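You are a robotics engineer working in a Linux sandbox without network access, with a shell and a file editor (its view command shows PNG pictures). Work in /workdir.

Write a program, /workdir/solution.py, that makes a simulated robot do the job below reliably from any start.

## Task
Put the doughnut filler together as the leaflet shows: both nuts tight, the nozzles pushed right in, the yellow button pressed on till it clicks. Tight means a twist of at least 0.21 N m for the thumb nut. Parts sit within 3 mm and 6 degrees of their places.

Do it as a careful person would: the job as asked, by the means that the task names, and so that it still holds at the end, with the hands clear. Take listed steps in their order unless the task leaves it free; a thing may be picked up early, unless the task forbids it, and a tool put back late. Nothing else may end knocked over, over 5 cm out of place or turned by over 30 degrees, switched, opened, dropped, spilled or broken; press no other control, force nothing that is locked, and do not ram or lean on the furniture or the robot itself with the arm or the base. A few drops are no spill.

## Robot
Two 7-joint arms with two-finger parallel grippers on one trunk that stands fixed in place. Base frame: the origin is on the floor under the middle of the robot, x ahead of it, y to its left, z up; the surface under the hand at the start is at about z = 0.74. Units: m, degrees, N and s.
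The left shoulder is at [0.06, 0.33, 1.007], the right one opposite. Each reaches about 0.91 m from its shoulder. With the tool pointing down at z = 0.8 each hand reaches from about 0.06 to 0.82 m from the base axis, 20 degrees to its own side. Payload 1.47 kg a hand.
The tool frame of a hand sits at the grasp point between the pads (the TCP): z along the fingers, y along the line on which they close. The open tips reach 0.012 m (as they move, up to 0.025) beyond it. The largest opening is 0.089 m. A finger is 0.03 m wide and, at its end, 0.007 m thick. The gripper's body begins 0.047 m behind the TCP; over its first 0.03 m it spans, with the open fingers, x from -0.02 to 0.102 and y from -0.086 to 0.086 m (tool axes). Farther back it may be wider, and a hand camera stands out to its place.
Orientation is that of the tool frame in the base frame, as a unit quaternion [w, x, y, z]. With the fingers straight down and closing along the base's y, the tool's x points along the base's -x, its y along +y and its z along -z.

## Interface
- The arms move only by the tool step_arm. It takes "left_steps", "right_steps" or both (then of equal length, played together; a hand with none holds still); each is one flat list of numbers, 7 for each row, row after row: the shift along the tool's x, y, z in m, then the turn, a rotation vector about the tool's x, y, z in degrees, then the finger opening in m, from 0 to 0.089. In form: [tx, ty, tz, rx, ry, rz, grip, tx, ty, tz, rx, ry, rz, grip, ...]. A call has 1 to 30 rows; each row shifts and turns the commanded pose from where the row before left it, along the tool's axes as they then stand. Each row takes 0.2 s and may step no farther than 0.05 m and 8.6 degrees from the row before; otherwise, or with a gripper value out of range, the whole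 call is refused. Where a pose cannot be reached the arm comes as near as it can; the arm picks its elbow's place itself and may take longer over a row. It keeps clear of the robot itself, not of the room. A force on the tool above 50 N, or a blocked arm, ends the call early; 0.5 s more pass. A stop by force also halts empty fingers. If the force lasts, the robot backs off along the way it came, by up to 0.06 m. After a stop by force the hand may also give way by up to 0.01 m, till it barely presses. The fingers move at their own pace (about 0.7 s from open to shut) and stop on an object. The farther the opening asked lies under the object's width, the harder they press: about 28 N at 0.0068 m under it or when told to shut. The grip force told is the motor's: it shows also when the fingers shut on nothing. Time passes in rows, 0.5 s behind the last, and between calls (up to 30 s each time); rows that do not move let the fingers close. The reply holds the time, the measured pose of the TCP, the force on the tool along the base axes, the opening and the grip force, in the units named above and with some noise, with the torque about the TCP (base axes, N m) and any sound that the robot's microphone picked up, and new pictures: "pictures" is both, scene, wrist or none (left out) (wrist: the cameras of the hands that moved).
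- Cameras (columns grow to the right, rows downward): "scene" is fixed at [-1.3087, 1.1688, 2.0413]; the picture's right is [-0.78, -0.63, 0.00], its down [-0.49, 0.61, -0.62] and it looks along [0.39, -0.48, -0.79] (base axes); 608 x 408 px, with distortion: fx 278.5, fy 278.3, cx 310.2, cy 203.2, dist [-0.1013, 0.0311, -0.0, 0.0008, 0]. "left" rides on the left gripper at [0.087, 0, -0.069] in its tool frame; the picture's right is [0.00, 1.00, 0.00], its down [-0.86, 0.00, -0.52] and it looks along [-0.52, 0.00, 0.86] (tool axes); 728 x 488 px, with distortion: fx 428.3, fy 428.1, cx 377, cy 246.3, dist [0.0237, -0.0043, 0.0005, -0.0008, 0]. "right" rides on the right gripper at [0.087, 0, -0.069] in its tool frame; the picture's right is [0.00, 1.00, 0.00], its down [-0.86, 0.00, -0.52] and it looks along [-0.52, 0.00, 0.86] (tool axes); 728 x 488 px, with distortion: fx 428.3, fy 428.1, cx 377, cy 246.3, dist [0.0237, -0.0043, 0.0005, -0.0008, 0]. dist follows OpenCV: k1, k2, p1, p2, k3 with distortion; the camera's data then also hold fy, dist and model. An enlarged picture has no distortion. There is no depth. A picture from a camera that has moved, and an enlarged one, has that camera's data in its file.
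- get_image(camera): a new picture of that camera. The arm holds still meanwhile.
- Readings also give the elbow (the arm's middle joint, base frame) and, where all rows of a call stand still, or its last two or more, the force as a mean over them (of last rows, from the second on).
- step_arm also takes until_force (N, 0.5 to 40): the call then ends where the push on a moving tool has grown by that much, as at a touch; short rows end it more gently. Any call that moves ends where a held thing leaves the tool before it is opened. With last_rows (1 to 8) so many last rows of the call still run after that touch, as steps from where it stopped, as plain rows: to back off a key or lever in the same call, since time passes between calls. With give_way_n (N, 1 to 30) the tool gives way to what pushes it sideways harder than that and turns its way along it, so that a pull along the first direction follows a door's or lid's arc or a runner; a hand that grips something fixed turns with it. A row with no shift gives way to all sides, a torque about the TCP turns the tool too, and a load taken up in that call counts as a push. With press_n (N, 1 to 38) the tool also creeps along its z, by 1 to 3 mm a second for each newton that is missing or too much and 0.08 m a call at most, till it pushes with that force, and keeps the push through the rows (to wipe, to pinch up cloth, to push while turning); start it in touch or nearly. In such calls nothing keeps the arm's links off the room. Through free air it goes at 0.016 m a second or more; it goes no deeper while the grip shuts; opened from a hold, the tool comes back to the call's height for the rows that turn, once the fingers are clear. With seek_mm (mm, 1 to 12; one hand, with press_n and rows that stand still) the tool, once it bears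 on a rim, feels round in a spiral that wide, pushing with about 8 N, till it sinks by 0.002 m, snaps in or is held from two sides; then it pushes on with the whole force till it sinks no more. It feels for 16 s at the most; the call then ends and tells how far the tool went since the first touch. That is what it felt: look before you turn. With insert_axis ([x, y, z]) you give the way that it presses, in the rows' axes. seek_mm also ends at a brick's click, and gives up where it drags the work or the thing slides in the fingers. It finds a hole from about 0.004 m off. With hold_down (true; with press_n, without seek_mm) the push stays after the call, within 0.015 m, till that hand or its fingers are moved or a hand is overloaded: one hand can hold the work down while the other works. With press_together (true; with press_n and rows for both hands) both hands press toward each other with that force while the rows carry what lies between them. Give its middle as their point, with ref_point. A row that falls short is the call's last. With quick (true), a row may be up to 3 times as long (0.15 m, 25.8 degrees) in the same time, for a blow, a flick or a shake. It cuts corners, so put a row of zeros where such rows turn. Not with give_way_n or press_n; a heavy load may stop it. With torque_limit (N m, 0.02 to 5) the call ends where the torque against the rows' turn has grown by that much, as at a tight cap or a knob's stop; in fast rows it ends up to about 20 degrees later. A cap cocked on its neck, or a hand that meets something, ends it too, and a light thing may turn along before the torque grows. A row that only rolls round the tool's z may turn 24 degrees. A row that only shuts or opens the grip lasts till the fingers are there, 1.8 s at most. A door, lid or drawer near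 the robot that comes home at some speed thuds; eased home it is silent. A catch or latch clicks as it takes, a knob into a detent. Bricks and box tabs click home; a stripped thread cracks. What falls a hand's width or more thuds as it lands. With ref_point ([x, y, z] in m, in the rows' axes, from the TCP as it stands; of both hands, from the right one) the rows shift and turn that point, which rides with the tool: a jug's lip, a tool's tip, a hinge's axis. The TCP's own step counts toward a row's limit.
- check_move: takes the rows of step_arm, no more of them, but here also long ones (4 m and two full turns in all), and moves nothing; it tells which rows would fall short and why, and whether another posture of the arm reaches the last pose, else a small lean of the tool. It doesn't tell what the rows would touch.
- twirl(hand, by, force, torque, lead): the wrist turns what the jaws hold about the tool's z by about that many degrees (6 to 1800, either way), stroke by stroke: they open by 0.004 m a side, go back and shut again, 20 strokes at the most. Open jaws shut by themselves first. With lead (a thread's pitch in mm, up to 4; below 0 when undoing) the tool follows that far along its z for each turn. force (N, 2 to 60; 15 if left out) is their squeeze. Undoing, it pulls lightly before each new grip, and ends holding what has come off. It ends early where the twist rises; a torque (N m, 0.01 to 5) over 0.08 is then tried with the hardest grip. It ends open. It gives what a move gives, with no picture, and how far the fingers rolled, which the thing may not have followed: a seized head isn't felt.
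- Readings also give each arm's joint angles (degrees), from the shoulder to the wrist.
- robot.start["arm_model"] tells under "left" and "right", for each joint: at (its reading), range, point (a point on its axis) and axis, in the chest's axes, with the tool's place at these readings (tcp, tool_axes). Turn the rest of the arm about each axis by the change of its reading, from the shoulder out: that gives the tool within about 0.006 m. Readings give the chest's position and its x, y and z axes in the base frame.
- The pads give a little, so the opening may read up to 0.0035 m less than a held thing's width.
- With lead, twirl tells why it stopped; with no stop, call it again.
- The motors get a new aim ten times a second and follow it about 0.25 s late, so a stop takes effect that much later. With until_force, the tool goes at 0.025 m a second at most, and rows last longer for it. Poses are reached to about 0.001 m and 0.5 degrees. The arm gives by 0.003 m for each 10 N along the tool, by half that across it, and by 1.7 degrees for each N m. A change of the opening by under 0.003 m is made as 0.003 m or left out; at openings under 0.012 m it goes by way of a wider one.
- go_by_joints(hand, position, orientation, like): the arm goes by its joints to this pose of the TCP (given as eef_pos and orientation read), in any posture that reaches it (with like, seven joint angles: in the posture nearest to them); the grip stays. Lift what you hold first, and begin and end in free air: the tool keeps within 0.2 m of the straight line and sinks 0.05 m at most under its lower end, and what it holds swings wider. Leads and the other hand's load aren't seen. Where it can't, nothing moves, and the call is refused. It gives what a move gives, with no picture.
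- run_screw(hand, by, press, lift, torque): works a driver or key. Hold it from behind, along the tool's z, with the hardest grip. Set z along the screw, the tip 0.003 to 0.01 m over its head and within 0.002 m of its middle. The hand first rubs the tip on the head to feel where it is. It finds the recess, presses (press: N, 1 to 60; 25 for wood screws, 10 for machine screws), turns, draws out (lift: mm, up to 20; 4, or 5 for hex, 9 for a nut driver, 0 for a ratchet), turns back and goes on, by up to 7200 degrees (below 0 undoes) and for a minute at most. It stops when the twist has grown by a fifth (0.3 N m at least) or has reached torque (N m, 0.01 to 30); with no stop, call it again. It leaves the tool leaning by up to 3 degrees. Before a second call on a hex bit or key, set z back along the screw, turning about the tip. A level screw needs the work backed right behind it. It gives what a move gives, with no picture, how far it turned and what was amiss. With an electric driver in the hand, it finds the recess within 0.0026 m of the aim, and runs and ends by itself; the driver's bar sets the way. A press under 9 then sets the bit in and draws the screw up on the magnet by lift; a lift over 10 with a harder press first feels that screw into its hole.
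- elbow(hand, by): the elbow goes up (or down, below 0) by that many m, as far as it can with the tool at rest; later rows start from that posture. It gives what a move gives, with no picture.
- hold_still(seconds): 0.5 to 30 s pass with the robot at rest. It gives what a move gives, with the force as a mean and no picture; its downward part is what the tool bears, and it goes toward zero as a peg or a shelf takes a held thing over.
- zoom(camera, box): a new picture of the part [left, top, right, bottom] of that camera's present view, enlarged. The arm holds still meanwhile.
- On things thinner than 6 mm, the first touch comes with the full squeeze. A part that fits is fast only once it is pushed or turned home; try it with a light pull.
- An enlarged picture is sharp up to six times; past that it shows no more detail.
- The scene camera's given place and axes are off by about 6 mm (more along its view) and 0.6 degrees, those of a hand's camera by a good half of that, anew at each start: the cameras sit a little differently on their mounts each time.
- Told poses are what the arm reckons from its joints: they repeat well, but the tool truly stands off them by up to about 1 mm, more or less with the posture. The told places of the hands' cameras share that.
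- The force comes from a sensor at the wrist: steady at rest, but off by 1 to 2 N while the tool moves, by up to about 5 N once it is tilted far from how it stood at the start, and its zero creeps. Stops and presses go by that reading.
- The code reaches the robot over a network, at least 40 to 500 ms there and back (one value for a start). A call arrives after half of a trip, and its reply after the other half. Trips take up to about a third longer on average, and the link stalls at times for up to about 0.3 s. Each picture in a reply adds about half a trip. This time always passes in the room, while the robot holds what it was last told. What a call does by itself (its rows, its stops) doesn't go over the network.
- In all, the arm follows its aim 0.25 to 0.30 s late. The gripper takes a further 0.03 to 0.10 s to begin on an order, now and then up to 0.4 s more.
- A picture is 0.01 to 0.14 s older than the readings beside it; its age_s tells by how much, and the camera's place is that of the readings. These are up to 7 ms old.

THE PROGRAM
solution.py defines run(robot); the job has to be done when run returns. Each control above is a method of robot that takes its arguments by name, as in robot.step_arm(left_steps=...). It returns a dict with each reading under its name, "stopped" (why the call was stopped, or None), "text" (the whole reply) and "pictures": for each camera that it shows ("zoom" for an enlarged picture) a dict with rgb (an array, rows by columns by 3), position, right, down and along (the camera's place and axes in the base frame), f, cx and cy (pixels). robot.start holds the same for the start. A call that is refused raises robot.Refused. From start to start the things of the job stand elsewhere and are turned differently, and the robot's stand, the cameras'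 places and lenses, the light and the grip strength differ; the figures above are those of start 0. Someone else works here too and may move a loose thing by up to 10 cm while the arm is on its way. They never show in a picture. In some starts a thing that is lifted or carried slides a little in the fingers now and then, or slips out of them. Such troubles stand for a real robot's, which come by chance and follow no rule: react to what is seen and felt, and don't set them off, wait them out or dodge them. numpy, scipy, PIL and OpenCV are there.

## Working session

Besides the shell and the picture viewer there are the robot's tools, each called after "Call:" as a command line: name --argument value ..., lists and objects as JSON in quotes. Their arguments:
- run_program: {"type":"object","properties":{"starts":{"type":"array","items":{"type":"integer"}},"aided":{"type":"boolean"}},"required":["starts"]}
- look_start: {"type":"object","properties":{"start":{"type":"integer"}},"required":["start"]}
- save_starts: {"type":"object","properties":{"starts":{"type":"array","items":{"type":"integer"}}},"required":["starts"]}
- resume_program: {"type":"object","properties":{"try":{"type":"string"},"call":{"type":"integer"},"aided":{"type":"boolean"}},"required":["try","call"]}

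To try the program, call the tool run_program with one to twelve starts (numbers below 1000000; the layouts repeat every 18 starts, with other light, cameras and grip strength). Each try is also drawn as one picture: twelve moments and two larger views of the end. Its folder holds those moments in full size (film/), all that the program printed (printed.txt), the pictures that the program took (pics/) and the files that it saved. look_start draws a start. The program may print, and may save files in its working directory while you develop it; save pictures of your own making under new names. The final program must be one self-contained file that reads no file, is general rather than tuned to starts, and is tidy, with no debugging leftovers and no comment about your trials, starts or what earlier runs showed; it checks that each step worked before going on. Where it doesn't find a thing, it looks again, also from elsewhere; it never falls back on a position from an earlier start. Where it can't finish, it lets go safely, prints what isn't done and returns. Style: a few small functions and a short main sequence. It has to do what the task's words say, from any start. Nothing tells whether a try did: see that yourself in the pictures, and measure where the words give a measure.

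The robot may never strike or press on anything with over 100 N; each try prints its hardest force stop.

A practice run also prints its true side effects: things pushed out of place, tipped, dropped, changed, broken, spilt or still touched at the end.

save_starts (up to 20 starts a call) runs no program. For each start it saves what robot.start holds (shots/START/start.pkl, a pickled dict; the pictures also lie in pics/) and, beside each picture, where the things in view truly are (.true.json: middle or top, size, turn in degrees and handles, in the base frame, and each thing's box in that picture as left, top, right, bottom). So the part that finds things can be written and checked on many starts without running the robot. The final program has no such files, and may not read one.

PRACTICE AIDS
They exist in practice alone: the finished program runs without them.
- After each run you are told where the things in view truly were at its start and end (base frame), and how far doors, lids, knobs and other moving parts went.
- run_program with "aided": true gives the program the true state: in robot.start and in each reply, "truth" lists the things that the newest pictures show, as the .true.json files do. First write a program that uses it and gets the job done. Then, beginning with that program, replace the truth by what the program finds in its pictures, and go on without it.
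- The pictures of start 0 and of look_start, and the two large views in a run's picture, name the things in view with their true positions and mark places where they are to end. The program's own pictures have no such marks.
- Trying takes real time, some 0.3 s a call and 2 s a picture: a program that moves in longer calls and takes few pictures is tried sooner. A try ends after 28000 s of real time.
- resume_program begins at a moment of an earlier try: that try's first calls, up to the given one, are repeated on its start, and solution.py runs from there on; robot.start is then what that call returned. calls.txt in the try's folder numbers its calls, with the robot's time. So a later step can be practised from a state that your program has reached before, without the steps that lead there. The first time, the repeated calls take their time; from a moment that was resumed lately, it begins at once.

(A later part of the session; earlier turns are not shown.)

```bash
cd /workdir; wc -l src/*.py; cat src/a_geo.py src/b_parts.py src/d_arm.py
```

```text
  187 src/a_geo.py
  176 src/b_parts.py
  281 src/c_vision.py
  158 src/d_arm.py
  273 src/e_survey.py
  181 src/f_plan.py
  447 src/g_task.py
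   52 src/z_dev.py
 1755 total
"""Assembles the doughnut filler in the leaflet's order.

Lengths are in mm and angles in degrees; a pose is a 4 x 4 matrix in the robot's base frame.
Parts are modelled by boxes and cones, found by fitting the models' edges to the hand cameras'
pictures, and put in place with guarded moves.
"""
import collections
import contextlib
import copy
import functools
import itertools

import cv2
import numpy as np
from scipy.ndimage import maximum_filter1d
from scipy.spatial.transform import Rotation

inv, norm = np.linalg.inv, np.linalg.norm
TABLE = 740.0
BOARD_TOP = 22.0
UP = np.array([0, 0, 1.0])


class Setback(Exception):
    """A step did not work out; it may be tried again."""


# ---------------------------------------------------------------- geometry

def pose(x=0.0, y=0.0, z=0.0, yaw=0.0, pitch=0.0, roll=0.0):
    T = np.eye(4)
    T[:3, :3] = Rotation.from_euler("ZYX", [yaw, pitch, roll], degrees=True).as_matrix()
    T[:3, 3] = x, y, z
    return T


def shifted(T, shift):
    T = T.copy()
    T[:3, 3] += shift
    return T


def twisted(delta):
    """The pose that shifts by delta[:3] and turns by the rotation vector delta[3:]."""
    T = pose(*delta[:3])
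    T[:3, :3] = Rotation.from_rotvec(delta[3:], degrees=True).as_matrix()
    return T


def carry(T, points):
    return points @ T[:3, :3].T + T[:3, 3]


def turn_between(A, B):
    return Rotation.from_matrix(A[:3, :3].T @ B[:3, :3]).as_rotvec(degrees=True)


def between(A, B, share):
    return shifted(A @ twisted(np.r_[0, 0, 0, share * turn_between(A, B)]), share * (B - A)[:3, 3])


def unit(v):
    return v / (norm(v, axis=-1, keepdims=True) + 1e-9)


def line(a, b, spacing):
    """Rows of (point, tangent) along a straight edge."""
    count = int(norm(b - a) / spacing + 0.5)
    points = a + np.outer((np.arange(count) + 0.5) / max(count, 1), b - a)
    return np.c_[points, np.tile(unit(b - a), (count, 1))]


def ring(radius, z, spacing, lobes):
    angle = np.linspace(0, 2 * np.pi, max(10, int(2 * np.pi * radius / spacing)), endpoint=False)
    radius = radius - lobes * np.cos(6 * angle)
    points = np.c_[radius * np.cos(angle), radius * np.sin(angle), np.full(len(angle), z)]
    return np.c_[points, unit(np.roll(points, 1, 0) - np.roll(points, -1, 0))]


class Box:
    """A box; `faint` says how many of its levels of edges, from the bottom up, do not show well in a picture."""

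    def __init__(self, length, width, z0, z1, at=np.eye(4), faint=0):
        self.at, self.faint = at @ pose(z=(z0 + z1) / 2), faint
        self.half = np.array([length, width, z1 - z0]) / 2

    def distance(self, points):
        q = np.abs(points) - self.half
        return norm(np.maximum(q, 0), axis=-1) + np.minimum(q.max(-1), 0)

    def edges(self, spacing, eye=None):
        rows = [np.zeros((0, 6))]
        for axis, s1, s2 in itertools.product(range(3), (-1, 1), (-1, 1)):
            along, n1, n2 = np.roll(np.eye(3), -axis, 0) * [[1], [s1], [s2]] * self.half
            if eye is None or np.sign((n1 + n2)[2]) + 1 >= self.faint:
                rows.append(line(n1 + n2 - along, n1 + n2 + along, spacing))
        return np.vstack(rows)


class Cone:
    """A frustum round z, with six `lobes` this high; with no height it is just a circle, such as a hole's mouth."""

    def __init__(self, r0, z0, r1=None, z1=None, at=np.eye(4), lobes=0.0):
        self.at, self.r0, self.z0, self.lobes = at, r0, z0, lobes
        self.r1, self.z1 = (r0, z0) if r1 is None else (r1, z1)
        self.slope = (self.r1 - r0) / max(self.z1 - z0, 1e-6)

    def distance(self, points):
        z = points[..., 2]
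        wall = self.r0 - self.lobes + self.slope * (np.clip(z, self.z0, self.z1) - self.z0)
        side = (np.hypot(points[..., 0], points[..., 1]) - wall) / np.hypot(1, self.slope)
        return np.maximum(side, np.maximum(self.z0 - z, z - self.z1))

    def edges(self, spacing, eye=None):
        rows = [ring(self.r1, self.z1, spacing, self.lobes)]
        if self.z1 == self.z0:
            return rows[0]
        sides = np.arange(4) * np.pi / 2
        if eye is not None:
            cosine = (self.r0 + self.slope * (eye[2] - self.z0)) / norm(eye[:2])
            sides = np.arctan2(eye[1], eye[0]) + np.array([-1, 1]) * np.arccos(cosine) if abs(cosine) < 1 else []
        for angle in sides:
            out = np.array([np.cos(angle), np.sin(angle), 0])
            rows.append(line(self.r0 * out + [0, 0, self.z0], self.r1 * out + [0, 0, self.z1], spacing))
        return np.vstack(rows + [ring(self.r0, self.z0, spacing, self.lobes)])


def turned(*profile, **options):
    """The cones of a turned part, from its (radius, height) corners."""
    return [Cone(*a, *b, **options) for a, b in zip(profile, profile[1:]) if b[1] > a[1]]


class Body:
    def __init__(self, solids, place=None, spacing=5.0):
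        self.solids, self.pose, self.spacing = solids, place, spacing
        self.clouds = [carry(solid.at, solid.edges(5.0)[:, :3]) for solid in solids]
        self.hull = np.vstack(self.clouds)
        self.middle = (self.hull.min(0) + self.hull.max(0)) / 2
        self.radius = norm(self.hull - self.middle, axis=1).max()

    def edges(self, spacing, eye=None):
        rows = []
        for solid in self.solids:
            e = solid.edges(spacing, None if eye is None else carry(inv(solid.at), eye))
            rows.append(np.c_[carry(solid.at, e[:, :3]), e[:, 3:] @ solid.at[:3, :3].T])
        return np.vstack(rows)

    def distance(self, points, place=None):
        """Signed distance of points from the body; far ones get a lower bound."""
        local = carry(inv(self.pose if place is None else place), points)
        distance = norm(local - self.middle, axis=-1) - self.radius
        near = distance < 15
        if near.any():
            distance[near] = np.min([s.distance(carry(inv(s.at), local[near])) for s in self.solids], axis=0)
        return distance

    def centre(self):
        return carry(self.pose, self.middle)

    def top(self):
        return carry(self.pose, self.hull)[:, 2].max()


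def gap(body, place, other, other_place):
    if norm(carry(place, body.middle) - carry(other_place, other.middle)) > body.radius + other.radius + 15:
        return 15.0
    return min(other.distance(carry(place, body.hull), other_place).min(),
               body.distance(carry(other_place, other.hull), place).min())


def clearance(body, place, others):
    """The least gap between a body at this place and the other bodies or the table."""
    return min([carry(place, body.hull)[:, 2].min() - TABLE] + [gap(body, place, other, other.pose) for other in others])


def cell(points):
    """Where points lie on a relief map, as (column, row)."""
    return np.clip(points[..., :2] / 5 + [20.5, 220.5], 0, [259, 439]).astype(np.int32)


def relief(placed, up=1):
    """A map, 5 mm a cell, of how high these (body, pose) pairs reach; with up=-1, of minus how low."""
    image = np.full((440, 260), -1e4, np.float32)
    clouds = [carry(place, cloud) * [1, 1, up] for body, place in placed for cloud in body.clouds]
    for cloud in sorted(clouds, key=lambda cloud: cloud[:, 2].max()):
        cv2.fillConvexPoly(image, cv2.convexHull(cell(cloud)), cloud[:, 2].max())
    return image


# ---------------------------------------------------------------- the parts

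DOWN = pose(pitch=180)                  # fingers straight down
STUD_X, PLINTH_Y, PLINTH_TOP, STUD_TOP = 78.0, 40.0, 60.0, 127.0
VALVE_X, SLEEVE_X, PORT_X, PORT_Z = -34.0, 40.0, 32.0, 15.0
FENCE_Y, DECK = -40.0, 28.0


Grasp = collections.namedtuple("Grasp", "cost pose width opening")      # the pose is the tool's, in the part's frame


class Part(Body):
    """A piece of the filler, with its origin in the middle of its underside.

    It is pinched across `width` at one of `spots`, which then lies one of `depths` behind the fingertips.
    Lying badly, it is taken by one of its `spares`: a width and a frame with its y across that width.
    It fits in so many `ways` round its axis, it can rest at these `tilts`, and it may have a telling `hue`.
    """

    def __init__(self, name, solids, width, spots, depths, spares=(), ways=24, leans=range(-60, 61, 15), rolls=(0,),
                 tilts=(0,), hue=None, spacing=1.5, margin=14):
        super().__init__(solids, spacing=spacing)
        self.name, self.width, self.spares, self.ways, self.tilts, self.hue = name, width, spares, ways, tilts, hue
        self.spots, self.depths, self.leans, self.rolls, self.margin = spots, depths, leans, rolls, margin
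        self.turns = np.array([pose(yaw=360 * k / ways) for k in range(ways)])

    def alike(self, place):
        return place @ self.turns

    def pinch(self, cost, frame, width, depth, offset, margin):
        """A list with the grasp down this frame's z in it; empty if the hand would touch the part elsewhere."""
        T = frame @ DOWN @ pose(offset, 0, depth - fingertip(width))
        clear = width < 5 or gap(self, np.eye(4), gripper(width + 3), T) > 0
        return [Grasp(cost + abs(offset) / 20, T, width, width + (margin if width > 10 else 22))] * int(clear)

    def grasps(self):
        """The grasps for fitting the part, the plainest first."""
        found, (offsets, flips) = [], ((0, 10, -10), (0,)) if self.ways > 2 else ((0,), (0, 180)[:3 - self.ways])
        for spot, lean, roll, depth, offset, flip in itertools.product(
                self.spots, self.leans, self.rolls, self.depths, offsets, flips):
            cost = (norm(np.subtract(spot, self.spots[0])) + abs(depth - self.depths[0])) / 20
            cost += (abs(roll) + min(abs(lean), abs(abs(lean) - 90) + 15)) / 30
            found += self.pinch(cost, pose(*spot, flip, lean, roll), self.width, depth, offset, self.margin)
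        return sorted(found, key=lambda grasp: grasp.cost)

    def spare_grasps(self):
        found = []
        for (rank, (width, frame)), lean, depth, offset, flip in itertools.product(
                enumerate(self.spares), range(0, 360, 15), (12, 6, 3), (0, 6, -6, 11, -11), (0, 180)):
            found += self.pinch((12 - depth + 2 * rank) / 20, frame @ pose(0, 0, 0, flip, lean), width, depth, offset, 10)
        return sorted(found, key=lambda grasp: grasp.cost)


def holes(z, valve_radius):
    radii = {-STUD_X: 4.5, VALVE_X: valve_radius, SLEEVE_X: 13.4, STUD_X: 4.5}
    return [Cone(radius, z, at=pose(x)) for x, radius in radii.items()]


def make_base():
    solids = [Box(216.7, 156.6, 0, DECK, faint=2), Box(182, 53.4, DECK, PLINTH_TOP, pose(0, PLINTH_Y), faint=2)]
    for side in (-1, 1):
        solids += turned((3.9, PLINTH_TOP), (3.9, STUD_TOP - 1.2), (2.9, STUD_TOP), at=pose(side * STUD_X, PLINTH_Y))
        solids.append(Box(2.4, 63.5, DECK, DECK + 6, pose(side * 62.5, FENCE_Y)))
        solids += [Box(32, 2.4, DECK, DECK + 6, pose(side * 46, FENCE_Y + y)) for y in (-30.5, 30.5)]
    spots = [(x, PLINTH_Y, PLINTH_TOP - 10) for x in (0, -25, 25)]
    return Part("base", solids, 56, spots, (10, 5), (), 1, (0, 15, -15, 30, -30), (0, 6, -6, 12, -12), spacing=4)


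def make_parts():
    ports = [Cone(5.2, 0, at=pose(x, -28, PORT_Z, roll=90)) for x in (-PORT_X, PORT_X)]
    collar = [Cone(18.3, 8, 18.3, 23.6, pose(VALVE_X)), Cone(13.4, 23.6, at=pose(VALVE_X))]
    pan = [Box(length, width, 0, 20, pose(side * x, side * y), faint=2)
           for length, width, x, y in ((120, 1.2, 0, 27.4), (1.2, 56, 59.4, 0)) for side in (-1, 1)] + [Box(116, 52, 0, 3.5, faint=3)]
    valve = turned((8, 0), (9.7, 2.3), (9.7, 8), (5.9, 10.1), (5.9, 26))
    sleeve = turned((12.4, 0), (12.4, 31.6)) + [Cone(8.2, 31.6), Cone(8.2, 0)]
    nut = turned((8.2, 0), (8.2, 17.5)) + turned((14.4, 17.5), (14.4, 27.5), (12.2, 29.8), lobes=0.55) + [Cone(4, 0)]
    nozzle = turned((3, 0), (5, 6), (5, 20), (8.5, 20), (8.5, 42), (3.5, 46), (3.5, 91))
    plunger = turned((7.6, 0), (7.6, 85), (4.9, 85), (4.9, 96.5))
    button = turned((11.5, 0), (11.5, 14.5), (18.6, 16.1), (18.6, 24.8), (0.1, 28))
    hopper = turned((11, 0), (13, 2), (13, 18), (18.3, 18), (18.3, 36), (48, 79.8), (48, 146)) + [Cone(46.2, 146)]
    lid = turned((45, 0), (45, 6), (49, 6), (49, 9), (7, 9), (7, 23), (14, 23), (14, 34), (0.1, 37))
    flat, along = dict(leans=range(-45, 46, 15), spacing=3), (0, -25, 25, -50, 50)

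    def ends(width, x, z, roll=0):
        return [(width, pose(side * x, 0, z, roll=roll)) for side in (-1, 1)]

    def stub(width, z, length):
        return [(width, pose(z=z)), (length, pose(z=length / 2, roll=90))]

    parts = [
        make_base(),
        Part("pan", pan, 56, [(x, 0, 20) for x in along[:3]], (12, 7), ends(56, 40, 10), 2, tilts=(0, 180), **flat),
        Part("block", [Box(184, 56, 0, 42)] + holes(42, 10.4) + ports, 56, [(x, 0, 30) for x in along], (18, 8),
             ends(56, 40, 21) + ends(42, 40, 21, 90), 1, tilts=(0, 90, 180, 270), **flat),
        Part("valve", valve, 12, [(0, 0, 22), (0, 0, 24)], (4.5, 9), stub(19.4, 5, 26), tilts=(0, 102), hue=0),
        Part("sleeve", sleeve, 25, [(0, 0, 25), (0, 0, 18)], (7, 4), stub(25, 7, 31.6), tilts=(0, 90)),
        Part("gasket", [Box(184, 52, 0, 3)] + holes(3, 10.3), 52, [(x, 0, 1.5) for x in along], (4, 1),
             ends(52, 70, 3.5), 1, hue=22, **flat),
        Part("plate", [Box(184, 56, 0, 8)] + holes(8, 13.4) + collar, 56, [(x, 0, 4) for x in along], (5, 2),
             ends(56, 40, 4) + ends(56, 70, 4), 1, tilts=(0, 180), **flat),
        *(Part(f"nut {n}", nut, 28.5, [(0, 0, 23)], (4.5, 9), stub(16.4, 7, 29.8), tilts=(0, 71, 90, 180)) for n in (1, 2)),
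        *(Part(f"nozzle {n}", nozzle, 17, [(0, 0, 40.5)], (7, 11, 4), [(10, pose(z=10)), (7, pose(z=75))], 72,
               [*range(-150, -29, 15), *range(30, 151, 15)], tilts=(90,), margin=8) for n in (1, 2)),
        Part("plunger", plunger, 15.2, [(0, 0, 72), (0, 0, 55)], (12, 5), [(15.2, pose(z=z)) for z in (35, 12)], tilts=(0, 90)),
        Part("button", button, 38, [(0, 0, 20)], (10, 5), stub(23, 6, 28), tilts=(0, 65, 90, 180), hue=50, spacing=2),
        Part("hopper", hopper, 4, [(0, 45.6, 128), (0, -45.6, 128)], (16, 8), [(36.6, pose(z=27)), (26, pose(z=12))],
             tilts=(0, 65, 90, 180), spacing=4),
        Part("lid", lid, 28, [(0, 0, 28)], (11, 5), [(9, pose(40, 0, 4.5, roll=90))], tilts=(0, 144), spacing=3),
    ]
    return {part.name: part for part in parts}


def make_boards():
    """The drying boards: one has ribs and cradles, the other holes."""
    ribs = [Box(8, 60, BOARD_TOP, 30, pose(x, y)) for x in (-61, 61) for y in (-36, -128)]
    cradles = [Box(6, width, z0, z1, pose(x, 140 + y)) for x in (-106.5, -53.5, 21.5, 75)
               for width, y, z0, z1 in ((24, 0, BOARD_TOP, 34), (6, -9, 34, 41), (6, 9, 34, 41))]
    sockets = [Cone(radius, BOARD_TOP, at=pose(x, y)) for radius, x, y in ((9, -90, -50), (9, -15, -50), (8.5, 30, 10), (14, 70, 105))]
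    return [Body([Box(250, 330, 0, BOARD_TOP), *fittings], spacing=4) for fittings in (ribs + cradles, sockets)]


# Where to look first for each part: the rests that the two drying boards have for them.
RESTS = [
    {"gasket": pose(0, -128, 30), "plate": pose(0, -36, 30), "block": pose(0, 60, 22),
     "nozzle 1": pose(13.5, 140, 39, pitch=90), "nozzle 2": pose(-114.5, 140, 39, pitch=90)},
    {"pan": pose(-50, -128, 22), "valve": pose(80, -125, 22), "sleeve": pose(80, -50, 22),
     "nut 1": pose(-90, -50, 15), "nut 2": pose(-15, -50, 15), "plunger": pose(30, 10, 4),
     "button": pose(-50, 8, 22), "hopper": pose(70, 105, 4), "lid": pose(-70, 105, 22)},
]

# The leaflet's order: part, what it goes on, its place there, how far it slides on along its own axis,
# and how much of that way is left to its weight, its thread or its catch.
Step = collections.namedtuple("Step", "part host seat travel left", defaults=[0])
STEPS = [
    Step("pan", "base", pose(0, FENCE_Y, DECK), 6),
    Step("block", "base", pose(0, PLINTH_Y, PLINTH_TOP), 67),
    Step("valve", "block", pose(VALVE_X, 0, 26), 16),
    Step("sleeve", "block", pose(SLEEVE_X, 0, 26), 16),
    Step("gasket", "base", pose(0, PLINTH_Y, PLINTH_TOP + 42), 25, 3),
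    Step("plate", "base", pose(0, PLINTH_Y, PLINTH_TOP + 45), 22),
    Step("nut 1", "base", pose(-STUD_X, PLINTH_Y, PLINTH_TOP + 53), 14, 7.3),
    Step("nut 2", "base", pose(STUD_X, PLINTH_Y, PLINTH_TOP + 53), 14, 7.3),
    Step("nozzle 1", "block", pose(-PORT_X, -8, PORT_Z, roll=90), 20),
    Step("nozzle 2", "block", pose(PORT_X, -8, PORT_Z, roll=90), 20),
    Step("plunger", "sleeve", pose(), 32),
    Step("button", "plunger", pose(z=85), 12, 2.5),
    Step("hopper", "plate", pose(VALVE_X, 0, 6), 18),
    Step("lid", "hopper", pose(z=139), 7),
]


def gripper_solids(opening):
    """Fingers, links, palm, wrist and camera in the tool frame."""
    tip, solids = fingertip(opening), []
    for side in (-1, 1):
        inner = opening / 2
        solids += [Box(30, 7, tip - 10, tip, pose(0, side * (inner + 3.5))),
                   Box(30, 13, tip - 55, tip - 10, pose(0, side * (inner + 6.5))),
                   Box(16, 26, -85, tip - 62, pose(0, side * (39 + 0.76 * inner))),
                   Box(16, 22, tip - 70, tip - 42, pose(0, side * (inner + 20)))]
    return solids + [Box(46, 112, -77, -45), Box(72, 112, -150, -77), Box(34, 36, -124, -79, pose(-44)),
                     Cone(52, -270, 52, -150), Box(84, 40, -102, -60, pose(70))]


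def fingertip(opening):
    """How far the tips reach beyond the TCP; they swing forward as they close."""
    return np.sqrt(55 ** 2 - (opening / 2 - 9) ** 2) - 30


@functools.lru_cache(None)
def gripper(opening):
    return Body(gripper_solids(opening))


# ---------------------------------------------------------------- the arms

CAMERA = pose(87, 0, -69, pitch=-31.1) @ pose(yaw=90)
WIDE = 89.0
JOINT_RANGES = np.array([[-140, 140], [-80, 118], [-175, 175], [38, 181], [-175, 175], [-95, 178], [-175, 175.0]])
UPPER_ARM, FOREARM, WRIST = np.array([[52.5, 0, 293], [-77.5, 0, 342.5], [-76, 0, 247]])


def about(axis, angles):
    return Rotation.from_rotvec(np.outer(angles, np.eye(3)[axis])).as_matrix()


def posture(side, T):
    """The easiest joint angles for this tool pose and their strain (inf if out of reach); side is +1 for left."""
    q7 = np.radians(np.arange(-174, 175, 2.0)).repeat(2)
    R6 = T[:3, :3] @ np.diag([-1, -1, 1]) @ about(2, -q7)
    d6 = (T[:3, 3] - shoulder(side)) @ R6 - WRIST
    with np.errstate(invalid="ignore"):
        cosine = ((d6 ** 2).sum(1) - UPPER_ARM @ UPPER_ARM - FOREARM @ FOREARM) / 2 / norm(UPPER_ARM) / norm(FOREARM)
        q4 = np.arccos(cosine) + np.arctan2(*UPPER_ARM[::2]) - np.arctan2(*FOREARM[::2])
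        d4 = about(1, -np.nan_to_num(q4)) @ UPPER_ARM + FOREARM
        swing = np.arccos(d4[:, 2] / np.hypot(d6[:, 0], d6[:, 2]))
    q6 = np.arctan2(-d6[:, 0], d6[:, 2]) + np.resize([1, -1], len(q7)) * swing
    solved = np.isfinite(q4 + q6)
    if not solved.any():
        return None, np.inf
    q4, q6, q7, d4, d6, R6 = (a[solved] for a in (q4, q6, q7, d4, d6, R6))
    d5 = np.einsum("nij,nj->ni", about(1, q6), d6)
    q5 = np.arctan2(-d5[:, 1] * d4[:, 0], d5[:, 0] * d4[:, 0])
    R3 = R6 @ about(1, -q6) @ about(2, -q5) @ about(1, -q4)
    q = np.c_[np.arctan2(R3[:, 1, 2], R3[:, 0, 2]), np.arccos(np.clip(R3[:, 2, 2], -1, 1)),
              np.arctan2(R3[:, 2, 1], -R3[:, 2, 0]), q4, q5, q6, q7]
    q = np.degrees(q) * np.resize([-side, 1], 7)
    q = np.vstack([q, q * [1, -1, 1, 1, 1, 1, 1] + [180, 0, 180, 0, 0, 0, 0]])
    middle = JOINT_RANGES.mean(1)
    q = (q - middle + 180) % 360 - 180 + middle
    room = np.minimum(q - JOINT_RANGES[:, 0], JOINT_RANGES[:, 1] - q)
    strain = (q[:, 2] / 60) ** 2 + (q[:, 4] / 60) ** 2 + (np.maximum(0, 20 - room) ** 2).sum(1) / 200
    strain[(room.min(1) < 0) | (strain > 4)] = np.inf
    return q[strain.argmin()], strain.min()


def shoulder(side):
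    return np.array([60, 330 * side, 1007.0])


class Arm:
    def __init__(self, robot, hand):
        self.robot, self.hand, self.side = robot, hand, 1 if hand == "left" else -1
        self.mount, self.opening = np.zeros(6), WIDE
        self.load, self.grasp = None, None      # the held part and how it was pinched
        self.hold = None                        # its pose in the tool frame
        self.seen = None                        # that pose as the camera alone makes it out
        self.origin = None                      # where the held part was taken from
        self.heard = ""                         # the sounds since this was last cleared
        self.read(robot.start)
        self.aim = self.pose                    # the commanded pose

    def read(self, reply):
        self.reply, self.width = reply, 1000 * reply[self.hand + "_width"]
        self.force = np.array(reply[self.hand + "_ft_force"])
        self.pose = pose(*1000 * np.array(reply[self.hand + "_eef_pos"]))
        self.pose[:3, :3] = Rotation.from_quat(np.roll(reply[self.hand + "_orientation"], -1)).as_matrix()
        if self.load:
            self.load.pose = self.pose @ self.hold

    def call(self, control, aim=None, **arguments):
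        """Works a control that is meant to end at `aim`; returns why it stopped early, if it did."""
        try:
            self.read(getattr(self.robot, control)(**arguments))
        except self.robot.Refused as refusal:
            raise Setback(f"{control} was refused: {refusal}") from None
        self.aim = self.pose if aim is None or self.reply["stopped"] or self.off(aim) > 8 else aim
        self.heard += "".join(line for line in self.reply["text"].splitlines() if line.startswith("heard"))
        if self.load and (not self.grips() or "left the tool" in (self.reply["stopped"] or "")):
            part, self.load = self.load, None
            raise Setback(f"the {part.name} slipped out of the fingers")
        return self.reply["stopped"]

    def grips(self):
        return self.width > max(0.8, self.grasp.width - 5)

    def play(self, rows, aim=None, **options):
        """Plays rows of (shift, turn) at the present opening."""
        steps = [float(v) for row in rows for v in (*np.divide(row[:3], 1000), *row[3:], self.opening / 1000)]
        return self.call("step_arm", aim, **{self.hand + "_steps": steps}, **options)

    def follow(self, poses, **options):
        for first in range(0, len(poses), 30):
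            leg = poses[first:first + 30]
            rows = [np.r_[(B - A)[:3, 3] @ A[:3, :3], turn_between(A, B)] for A, B in zip([self.aim, *leg], leg)]
            if self.play(rows, leg[-1], **options) or self.off(leg[-1]) > 8:
                break
        return self.reply["stopped"]

    def path(self, T, pace, roll=0.0):
        """Poses on the straight way to T, `pace` mm apart; so much of the turn is made by rolling the wrist."""
        unrolled = T @ pose(yaw=-roll)
        rows = max(norm((T - self.aim)[:3, 3]) / pace, (norm(turn_between(self.aim, unrolled)) + abs(roll)) / 7)
        return [between(self.aim, unrolled, s) @ pose(yaw=s * roll) for s in np.linspace(0, 1, int(rows + 2))[1:]]

    def feel(self, T, pace, force):
        """Moves toward T till something pushes back with this force."""
        return self.follow(self.path(T, pace), until_force=force)

    def go(self, T, pace=35.0):
        """Glides through free air and makes sure of getting there."""
        stopped = self.follow(self.path(T, pace))
        for _ in range(3):
            if not stopped and self.off(T) > 2:
                note("  go: off by %.1f" % self.off(T))  #DEV
                self.aim = self.pose
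                stopped = self.follow(self.path(T, 10))
        if stopped or self.off(T) > 8:
            raise Setback(f"the {self.hand} hand did not arrive ({stopped or 'out of reach'})")

    def off(self, T):
        return max(norm((T - self.pose)[:3, 3]), norm(turn_between(self.pose, T)))

    def swing(self, T):
        """Goes by the joints; for use between poses high over the table."""
        joints, strain = posture(self.side, T)
        if strain == np.inf:
            raise Setback(f"the {self.hand} hand cannot reach that far")
        orientation = np.roll(Rotation.from_matrix(T[:3, :3]).as_quat(), 1)
        if self.call("go_by_joints", T, hand=self.hand, position=(T[:3, 3] / 1000).tolist(),
                     orientation=orientation.tolist(), like=joints.tolist()):
            raise Setback(f"the {self.hand} arm was stopped: {self.reply['stopped']}")

    def grip(self, opening):
        self.opening = float(np.clip(opening, 0, WIDE))
        self.play(np.zeros((1, 6)), self.aim)

    def look(self):
        self.play(np.zeros((1, 6)), self.aim, pictures="wrist")
        picture = self.reply["pictures"][self.hand]
        blockers = [carry(self.pose, cloud) for cloud in gripper(round(self.width)).clouds[:8]]
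        if self.load:
            blockers.append(carry(self.load.pose, self.load.hull))
        return View(picture, self.mount, blockers)

    def outward(self, point):
        """The bearing of a point from this arm's shoulder."""
        dx, dy, _ = point - shoulder(self.side)
        return np.degrees(np.arctan2(dy, dx))

    def viewpoint(self, target, turn, height):
        """A tool pose, at least `height` up, whose camera looks at the target from about overhead."""
        for lean, tilt in itertools.product(range(0, 60, 8), (15, 30)):
            T = pose(*target, self.outward(target), -lean) @ pose(yaw=turn, pitch=tilt) @ DOWN
            sight = (T @ CAMERA)[:3, 2]
            T = shifted(T, -T[:3, :3] @ CAMERA[:3, 3])
            T = shifted(T, sight * (height - T[2, 3]) / sight[2])
            if sight[2] < -0.6 and posture(self.side, T)[1] < 1.5:
                return T
        return None
```

```bash
cd /workdir; cat src/e_survey.py src/f_plan.py
```

```text
# ---------------------------------------------------------------- the worktop

SWING_MARGIN, CARRY_MARGIN = 65, 14
DOUBTFUL, LIKELY, SURE = 0.33, 0.52, 0.68       # how credible a match in the pictures is
LEANS = [(0, 0), (14, 0), (-14, 0), (28, 0), (-28, 0), (0, 22), (0, -22)]   # how a long part may lie across something


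class Bench:
    """The two arms and what is known of the things in front of them."""

    def __init__(self, robot):
        self.arms = [Arm(robot, "left"), Arm(robot, "right")]
        self.parts = make_parts()
        self.boards = make_boards()
        self.machine = [self.parts["base"]]
        self.found = set()                      # what has been searched for and found during this step
        self.keep_out = [Body([Cone(85, TABLE, 85, 1100)], pose(*shoulder(arm.side)[:2])) for arm in self.arms]

    def things(self, *without):
        return [b for b in (*self.parts.values(), *self.boards) if b.pose is not None and b not in without]

    def ceiling(self, *without):
        return max(body.top() for body in self.things(*without)) if self.things() else TABLE + 150

    def above(self, T, load, hold, margin):
        """T raised till the hand and its load are this much higher than everything on the table."""
        lowest = carry(T, gripper(0).hull)[:, 2].min()
        if load:
            lowest = min(lowest, carry(T @ hold, load.hull)[:, 2].min())
        return shifted(T, [0, 0, max(0, self.ceiling(load) + margin - lowest)])

    def aloft(self, arm, T, load=None, hold=None, margin=SWING_MARGIN):
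        """The pose above T, drawn in toward the shoulder as far as needed; None if out of reach."""
        T = self.above(T, load, hold, margin)
        inward = unit((shoulder(arm.side) - T[:3, 3]) * [1, 1, 0])
        for distance in range(0, 200, 25):
            if posture(arm.side, shifted(T, inward * distance))[1] < 3:
                return shifted(T, inward * distance)
        return None

    def rise(self, arm):
        high = self.aloft(arm, arm.aim, arm.load, arm.hold)
        if high is not None and high[2, 3] > arm.aim[2, 3] + 5:
            arm.go(high, 20 if arm.load else 35)

    def park(self, arm):
        spot = pose(290, 500 * arm.side, 1110, 90 * arm.side) @ DOWN
        if arm.off(spot) > 10:
            self.rise(arm)
            arm.swing(spot)

    def swing_over(self, arm, T):
        """Brings the tool high over T by way of the free air, with the other arm out of the way."""
        self.park(self.arms[arm is self.arms[0]])
        self.rise(arm)
        high = self.aloft(arm, T, arm.load, arm.hold)
        if high is None:
            raise Setback(f"the {arm.hand} hand cannot get over that place")
        if arm.off(high) > 3:
            arm.swing(high)

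    def low_way(self, arm, T):
        """Poses on the straight way to over T that keep the hand and its load just clear of what lies below."""
        ground = relief([(body, body.pose) for body in self.things(arm.load) + self.keep_out])
        ground = np.maximum(cv2.dilate(ground, np.ones((7, 7))), TABLE + BOARD_TOP) + CARRY_MARGIN
        roll = arm.side * (arm.reply[arm.hand + "_joint angles"][6] - posture(arm.side, T)[0][6])
        poses, hand = [arm.aim] + arm.path(T, 18, roll), gripper(arm.grasp.width)
        needs = [U[2, 3] + (ground + relief([(hand, U), (arm.load, U @ arm.hold)], -1)).max() for U in poses]
        rows = np.arange(len(poses))
        heights = np.max([need - 25 * np.maximum(abs(rows - row) - 1, 0) for row, need in enumerate(needs)], axis=0)
        heights = np.max([heights, arm.aim[2, 3] - 25 * rows, T[2, 3] - 25 * rows[::-1]], axis=0)
        return [shifted(U, (height - U[2, 3]) * UP) for U, height in zip(poses, heights)]

    def carry_over(self, arm, T):
        """Carries the load over T, slowly and low down; by the joints only where that way is out of reach."""
        self.park(self.arms[arm is self.arms[0]])
        if posture(arm.side, T)[1] < np.inf:
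            poses = self.low_way(arm, T)
            if all(posture(arm.side, U)[1] < np.inf for U in poses):
                arm.go(poses[0], 15)
                if DROP(arm, poses): return  #DEV
                arm.follow(poses[1:])
                if 8 < arm.off(poses[-1]) < 40:
                    note("  carry short %.1f" % arm.off(poses[-1]), odd(arm))  #DEV
                    arm.follow(arm.path(poses[-1], 10))
                note("  carried", np.array([U[2, 3] - TABLE for U in poses]).round()[::3], "off %.1f" % arm.off(poses[-1]), odd(arm), np.array(arm.reply[arm.hand + "_joint angles"]))  #DEV
                if arm.off(poses[-1]) < 8:
                    return
        note("  carry by joints")  #DEV
        self.swing_over(arm, T)

    def travel(self, arm, T):
        self.swing_over(arm, T)
        arm.go(T)

    def look_at(self, arm, target, turns, height=1050):
        """Pictures of a spot with the hand turned these ways; ways out of reach are left out."""
        views = []
        for turn in turns:
            T = arm.viewpoint(np.array(target, float), turn * arm.side, max(height, self.ceiling() + 95))
            if T is not None:
                self.swing_over(arm, T)
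                views.append(arm.look())
        return views


def survey(bench):
    """Finds the boards and the base, calibrates the hand cameras on them, and notes the parts' rests."""
    views, boards = {arm: [] for arm in bench.arms}, []
    for x in (540, 720):
        for arm, y in itertools.product(bench.arms, (60, 330, 600)):
            views[arm] += bench.look_at(arm, (x, y * arm.side, TABLE), [-60], 1110)
        boards = blue_boards(sum(views.values(), []))
        if len(boards) == 2:
            break
    else:
        raise Setback("the drying boards were not found")
    for arm, board in list(zip(bench.arms, boards))[::-1]:
        views[arm] += bench.look_at(arm, board[:3, 3], (-135, -50, 50, 135))
    read_survey(bench, views)


def laden_board(bench, board, rests):
    """A board with its parts on their rests, as one body."""
    solids = board.solids[:1]
    for name, rest in rests.items():
        for solid in map(copy.copy, bench.parts[name].solids):
            solid.at = rest @ solid.at
            solids.append(solid)
    return Body(solids, spacing=6)


def read_survey(bench, views):
    laden = [laden_board(bench, *pair) for pair in zip(bench.boards, RESTS)]
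    roughs = blue_boards(sum(views.values(), []))
    for arm, rough in zip(bench.arms, roughs):
        places = [rough @ pose(yaw=half + turn) for half in (0, 180) for turn in (-6, -3, 0, 3, 6)]
        options = [(*scan(body, views[arm][-4:], places, 30, 10)[0], body) for body in laden if body.pose is None]
        _, place, body = max(options, key=lambda option: option[0])
        body.pose = scan(body, views[arm][-4:], [place @ pose(yaw=turn) for turn in range(-2, 3)], 9, 3)[0][1]
        calibrate([body], views[arm])
    base, middle = bench.parts["base"], pose(*(laden[0].pose + laden[1].pose)[:3, 3] / 2)
    best = clearest(sum(views.values(), []), middle[:3, 3], 3)
    base.pose = scan(base, best, [middle @ pose(yaw=yaw) for yaw in range(0, 360, 5)], 160, 8)[0][1]
    fit([base], best)
    for arm in bench.arms:
        calibrate(laden, views[arm])
    for board, body, rests in zip(bench.boards, laden, RESTS):
        board.pose = body.pose
        for name, rest in rests.items():
            bench.parts[name].pose = body.pose @ rest
    leaflet = laden[0].pose @ pose(20, 200, roll=-25)
    bench.keep_out.append(Body([Box(600, 10, z, z + 31) for z in range(0, 310, 31)], leaflet))


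def clearest(views, point, count):
    """The views that show most of the table round a point."""
    around = point + np.array([(x, y, 20) for x in range(-120, 121, 30) for y in range(-120, 121, 30)])
    return sorted(views, key=lambda view: -view.pick(view.open, view.project(around)).mean())[:count]


def lies(part, spot, tilt, step, lean=np.eye(4)):
    """The poses in which a part can rest on a level spot with this tilt, `step` degrees apart."""
    rest = lean @ pose(roll=tilt)
    turns = [0] if part.ways > 2 and abs(rest[2, 2]) > 0.999 else range(0, 360, step)
    rest = shifted(rest, -np.r_[carry(rest, part.middle)[:2], carry(rest, part.hull)[:, 2].min()])
    return [pose(*spot, turn) @ rest for turn in turns]


def laid_flat(part, ground):
    """The part's pose on the level ground below it, if it lies nearly like that; else None."""
    under = ground[tuple(cell(carry(part.pose, part.hull)).T[::-1])]
    spot = np.r_[part.centre()[:2], under[np.abs(under - carry(part.pose, part.hull)[:, 2].min()).argmin()]]
    places = [place for tilt in part.tilts for place in lies(part, spot, tilt, 2)]
    axes = slice(2, 3) if part.ways > 2 else slice(0, 3)
    best = min(places, key=lambda place: norm((place - part.pose)[:3, axes]))
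    near = norm((best - part.pose)[:3, axes]) < 0.15 and norm(carry(best, part.middle) - part.centre()) < 10
    return best if near else None


def has_its_hue(part, views):
    """Whether the pictures show the part's colour where it is taken to be."""
    inner = carry(part.pose, part.middle + 0.8 * (part.hull - part.middle))
    seen = np.concatenate([hues(view.pick(view.rgb, view.project(inner))) for view in views])
    return part.hue is None or np.mean(np.abs(seen - part.hue) < 20) > 0.2


def settle(part, place, views, others, ground):
    """Fits a part from a rough pose; returns how credible the outcome is, from 0 to about 1, and the pose."""
    def credit(slack):
        quality = np.nan_to_num(fit([part], views, slack, others))
        FEAT.append((quality, likeness(part, views, part.pose, part.pose[None], 1.5)[0], clearance(part, part.pose, others), slack[2] == 0, has_its_hue(part, views), part.pose))  #DEV
        return (quality + likeness(part, views, part.pose, part.pose[None], 1.5)[0]) / 2 * has_its_hue(part, views)

    part.pose = place
    fit([part], views, LOOSE / 2, others)
    found = [(credit(LOOSE / 4) * (clearance(part, part.pose, others) < 4), part.pose)]
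    part.pose = laid_flat(part, ground)
    if part.pose is not None:
        found.append((credit(FLAT / 2) + 0.1, part.pose))
    return max(found, key=lambda item: item[0])


def pick_out(bench, part, views, spot):
    """Searches the pictures for a part round a spot; returns the best match's credibility and pose."""
    last, others = part.pose, bench.things(part, *(bench.machine if part in bench.machine else ()))
    ground = np.maximum(relief([(body, body.pose) for body in others]), TABLE)
    ground = cv2.morphologyEx(ground, cv2.MORPH_OPEN, np.ones((4, 4)))
    seats = [seat_of(bench, step) for step in STEPS if step.part == part.name]
    rests = [board.pose @ rests[part.name] for board, rests in zip(bench.boards, RESTS) if part.name in rests]
    found = [settle(part, place, views, others, ground) for place in [last, *seats, *rests]]
    note("  find known", part.name, [v.index for v in views], np.array([f[0] for f in found]))  #DEV
    FEAT.append(None)  #DEV
    if max(credit for credit, _ in found) < SURE:
        for view in views:
            view.ignore(others, bench.keep_out[2:])
        leans = LEANS if 40 < part.radius < 120 else LEANS[:1]
        places = [place for tilt, lean in itertools.product(part.tilts, leans)
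                  for place in lies(part, spot, tilt, 8 if part.radius > 60 else 12, pose(0, 0, 0, 0, *lean))]
        guesses = scan(part, views, places, 140, 7 if part.radius < 60 else 10, ground)
        guesses = sorted((climb(part, views, place) for place in spread_out(part, guesses, 30)), key=lambda item: -item[0])
        for place in spread_out(part, guesses, 6):
            credit, settled = settle(part, place, views, others, ground)
            found.append((credit + np.clip(0.04 * (2 + clearance(part, settled, others)), -0.2, 0), settled))
            note("  find", "%.2f %.2f" % ([s for s, p in guesses if p is place][0], found[-1][0]), carry(settled, part.middle), desc(settled)[3:], "%.1f" % clearance(part, settled, others))  #DEV
    part.pose = last
    return max(found, key=lambda item: item[0])


def spread_out(part, ranked, count):
    """The first poses of a ranked list, with no more than a sixth of them at any one spot."""
    chosen = []
    for _, place in ranked:
        if sum(norm((carry(place, part.middle) - carry(other, part.middle))[:2]) < 15 for other in chosen) <= count // 6:
            chosen.append(place)
        if len(chosen) == count:
            break
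    return chosen


def search_spot(bench, part, spot, turns):
    spot = np.r_[spot[:2], TABLE + BOARD_TOP]
    arm = min(bench.arms, key=lambda arm: norm(shoulder(arm.side) - spot))
    if not arm.load:
        arm.grip(WIDE)
    views = bench.look_at(arm, spot, turns, 1000)
    FINDS.append(dict(part=part.name, views=[v.index for v in views], spot=spot, last=part.pose))  #DEV
    return pick_out(bench, part, views, spot) if views else (0, part.pose)


def find(bench, part):
    """Looks for a part round the spot where it was last, and then all over the table."""
    last, matches = part.pose, []
    spots = [carry(board.pose, np.array([x, y, 0])) for board in bench.boards for x in (-110, 110) for y in (-100, 100)]
    spots += [bench.parts["base"].centre() + [x, 0, 0] for x in (-150, 0, 150)]
    for spot in [part.centre()] + sorted(spots, key=lambda spot: norm(spot - part.centre())):
        part.pose = last
        credit, part.pose = search_spot(bench, part, spot, (-90, 0, 90))
        if credit > DOUBTFUL and (credit < LIKELY or norm((part.centre() - spot)[:2]) > 70):
            credit, part.pose = search_spot(bench, part, part.centre(), (-135, -45, 45, 135))
        note("  FIND", part.name, "%.2f" % credit, "round", spot[:2], "at", part.centre(), desc(part.pose)[3:])  #DEV
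        matches.append((credit, part.pose))
        if credit > LIKELY - 0.02 * len(matches):
            break
    credit, part.pose = max(matches, key=lambda match: match[0])
    if credit < DOUBTFUL:
        part.pose = last
        raise Setback(f"the {part.name} was not found")
    bench.found.add(part)
    for rider in bench.machine[1:] if part is bench.machine[0] else ():
        rider.pose = part.pose @ inv(last) @ rider.pose


# ---------------------------------------------------------------- planning

HOVER, STAND_OFF = 50.0, 120.0      # how far a hand stands back along its fingers from a part, and from the other hand
Plan = collections.namedtuple("Plan", "cost arm grasp target")


def sweeps_clear(body, hold, poses, others):
    """Whether a body that rides on the tool touches nothing on the straight ways between these poses."""
    for A, B in zip(poses, poses[1:]):
        for share in np.linspace(0, 1, 2 + int(norm((B - A)[:3, 3]) / 30)):
            if clearance(body, between(A, B, share) @ hold, others) < 0.4:
                return False
    return True


def stop_is_clear(bench, arm, part, grasp, place, away):
    """Whether the hand gets to a part at this place empty, and off with it by `away` and upward."""
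    T, hold, others = place @ grasp.pose, inv(grasp.pose), bench.things(part) + bench.keep_out
    back, off, opened, shut = T @ pose(z=-HOVER), shifted(T, away), gripper(grasp.opening), gripper(grasp.width)
    if not (sweeps_clear(shut, np.eye(4), [T, off], others) and sweeps_clear(opened, np.eye(4), [T, back], others)):
        return False
    empty, laden = bench.aloft(arm, back), bench.aloft(arm, off, part, hold, CARRY_MARGIN)
    return (empty is not None and laden is not None and sweeps_clear(opened, np.eye(4), [back, empty], others)
            and sweeps_clear(shut, np.eye(4), [off, laden], others) and sweeps_clear(part, hold, [off, laden], others))


def best_stop(bench, arm, part, grasp, places, away=30 * UP):
    """The least strain with which the hand can have the part at one of these places, and the tool's pose there."""
    ways = np.reshape([part.alike(place) for place in places], (-1, 4, 4))
    ways = ways[(ways @ grasp.pose)[:, 2, 2] < -0.45]
    points = carry(grasp.pose, gripper(grasp.width).hull[::5]) @ ways[:, :3, :3].transpose(0, 2, 1) + ways[:, None, :3, 3]
    room = np.min([points[..., 2] - TABLE] + [board.distance(points) for board in bench.boards], axis=(0, 2))
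    options = []
    for way in ways[room > 0.4]:
        T = way @ grasp.pose
        strain = posture(arm.side, T)[1]
        if strain < np.inf:
            strain = max(strain, *(posture(arm.side, U)[1] for U in (T @ pose(z=-HOVER), shifted(T, away))))
            options.append((strain + 3 * (1 + T[2, 2]), way))
    for strain, way in sorted(options, key=lambda option: option[0]):
        if strain < np.inf and stop_is_clear(bench, arm, part, grasp, way, away):
            return strain, way @ grasp.pose
    return np.inf, None


def plan_move(bench, part, grasps, targets, away=30 * UP, lift=30 * UP):
    """The easiest hand and grasp to take the part to a target, coming in from `away`; None if there is none."""
    best = Plan(np.inf, None, None, None)
    for grasp, arm in itertools.product(grasps, bench.arms):
        if grasp.cost < best.cost:
            taking, source = best_stop(bench, arm, part, grasp, [part.pose], lift)
            if grasp.cost + taking < best.cost:
                giving, target = best_stop(bench, arm, part, grasp, targets, away)
                if grasp.cost + taking + giving < best.cost:
                    grasp = grasp._replace(pose=inv(part.pose) @ source)
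                    best = Plan(grasp.cost + taking + giving, arm, grasp, target @ inv(grasp.pose))
    return best if best.arm else None


def seat_of(bench, step):
    return bench.parts[step.host].pose @ step.seat


def approach_of(bench, step):
    return seat_of(bench, step)[:3, 2] * (step.travel + 20)


def misfit(bench, step):
    """How far a part is off its seat: sideways, short of it along its axis, and turned."""
    part = bench.parts[step.part]
    seat = nearest_way(part, seat_of(bench, step))
    shift, turn = (inv(seat) @ part.pose)[:3, 3], turn_between(seat, part.pose)
    return norm(shift[:2]), shift[2], norm(turn[:2] if part.ways > 2 else turn)


def nearest_way(part, place):
    return min(part.alike(place), key=lambda way: norm(turn_between(way, part.pose)))


def plan_step(bench, step):
    part = bench.parts[step.part]
    return plan_move(bench, part, part.grasps, [seat_of(bench, step) @ pose(z=step.left)], approach_of(bench, step))


def plan_hold(bench, step):
    """A hold on a part that is entered on its seat; for a nut, one that can turn it."""
    part, away = bench.parts[step.part], approach_of(bench, step)
    grasps = [grasp for grasp in part.grasps if "nut" not in part.name or norm(grasp.pose[:2, 2:]) < 0.01]
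    return plan_move(bench, part, grasps, [part.pose], away, away)


def free_places(bench, step, attitude):
    """Where, on the boards or before the robot, there is room for the part in this attitude; the handiest first."""
    part = bench.parts[step.part]
    spots = [(board.pose @ rest)[:3, 3] for board, rests in zip(bench.boards, RESTS)
             for rest in rests.values() if rest[2, 3] == BOARD_TOP]
    spots += [np.array([x, y, TABLE]) for x in (400, 500) for y in range(-200, 201, 100)]
    spots.sort(key=lambda spot: norm(spot[:2] - [430, seat_of(bench, step)[1, 3] / 2]))
    return [shifted(place, UP) for spot in spots for place in lies(part, spot, 0, 90, attitude)
            if clearance(part, shifted(place, 15 * UP), bench.things(part)) > 14]


def good_rests(bench, step):
    """A few free places from which a hand can fit the part."""
    part, found = bench.parts[step.part], []
    start = part.pose
    for part.pose in free_places(bench, step, pose(roll=part.tilts[0])):
        if len(found) < 6 and plan_step(bench, step):
            found.append(part.pose)
    part.pose = start
    return found


def hands_clear(first, second):
    """Whether one hand can come and take a part from the other, and that one can then let go and leave."""
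    for mover, other in ((first, second), (second, first)):
        for back in (0, 15, 30, 60):
            if gap(gripper(mover.opening), mover.pose @ pose(z=-back), gripper(other.width), other.pose) < 3:
                return False
    return True


def meeting_place(bench, part, grasps):
    """Where in the free air the part is best passed from hand to hand, given each arm's grasp; None if nowhere."""
    options = []
    for turn in Rotation.random(3000, 0).as_matrix():
        if all(turn[1] @ grasp.pose[:3, 2] * arm.side < -0.6 and turn[2] @ grasp.pose[:3, 2] < 0.1 for arm, grasp in grasps):
            place = np.block([[turn, np.c_[[420, 0, 1000]]], [0, 0, 0, 1]])
            tools = [place @ grasp.pose for _, grasp in grasps]
            raised = max(bench.above(T, part, inv(T) @ place, SWING_MARGIN)[2, 3] - T[2, 3] for T in tools)
            place = shifted(place, raised * UP)
            options.append((max(posture(arm.side, place @ grasp.pose @ pose(z=-back))[1]
                                for arm, grasp in grasps for back in (0, STAND_OFF)), place))
    strain, place = min(options, key=lambda option: option[0], default=(np.inf, None))
    return place if strain < 2.5 else None


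def plan_handover(bench, part, rests):
    """Plans for one hand to hold out a part that lies badly, and for the other to take it to a rest; or None."""
    spares = sorted(part.spare_grasps, key=lambda grasp: grasp.cost + 3 * (part.alike(part.pose) @ grasp.pose)[:, 2, 2].min())
    for giver, taker in itertools.permutations(sorted(bench.arms, key=lambda arm: -arm.side * part.centre()[1])):
        seconds = [(grasp, best_stop(bench, taker, part, grasp, rests)[1]) for grasp in part.grasps[:30]]
        firsts = ((grasp, best_stop(bench, giver, part, grasp, [part.pose])[1]) for grasp in spares)
        firsts = (grasp._replace(pose=inv(part.pose) @ T) for grasp, T in firsts if T is not None)
        for first in itertools.islice(firsts, 40):
            for (second, T), turn in itertools.product(seconds, part.turns[::1 + part.ways // 8]):
                second = second._replace(pose=turn @ second.pose)
                if T is not None and first.pose[:3, 2] @ second.pose[:3, 2] < 0.2 and hands_clear(first, second):
                    place = meeting_place(bench, part, [(giver, first), (taker, second)])
                    if place is not None:
                        return Plan(0, giver, first, place), Plan(0, taker, second, T @ inv(second.pose))
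    return None


def plan_shift(bench, step):
    """The one plan, or the two of a handover, that get a part to where it lies better."""
    part, rests = bench.parts[step.part], good_rests(bench, step)
    plan = plan_move(bench, part, part.grasps, rests)
    plans = [plan] if plan else plan_handover(bench, part, rests)
    if not plans:
        places = [place for place in free_places(bench, step, part.pose) if norm((place - part.pose)[:2, 3]) > 60]
        moves = (plan_move(bench, part, [grasp], places[:16]) for grasp in part.grasps + part.spare_grasps)
        plans = list(itertools.islice(filter(None, moves), 1))
    if not plans:
        raise Setback(f"no hand can get at the {part.name}")
    return plans


def steps_out_of_reach(bench, place):
    """How many of the steps up to the nuts no hand could do with the base at this place."""
    known, count = {part: part.pose for part in bench.parts.values()}, 0
    bench.parts["base"].pose = place
    for step in STEPS[:8]:
        count += plan_step(bench, step) is None
        bench.parts[step.part].pose = seat_of(bench, step)
        count += step.part.startswith("nut") and plan_hold(bench, step) is None
    for part, old in known.items():
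        part.pose = old
    return count
```

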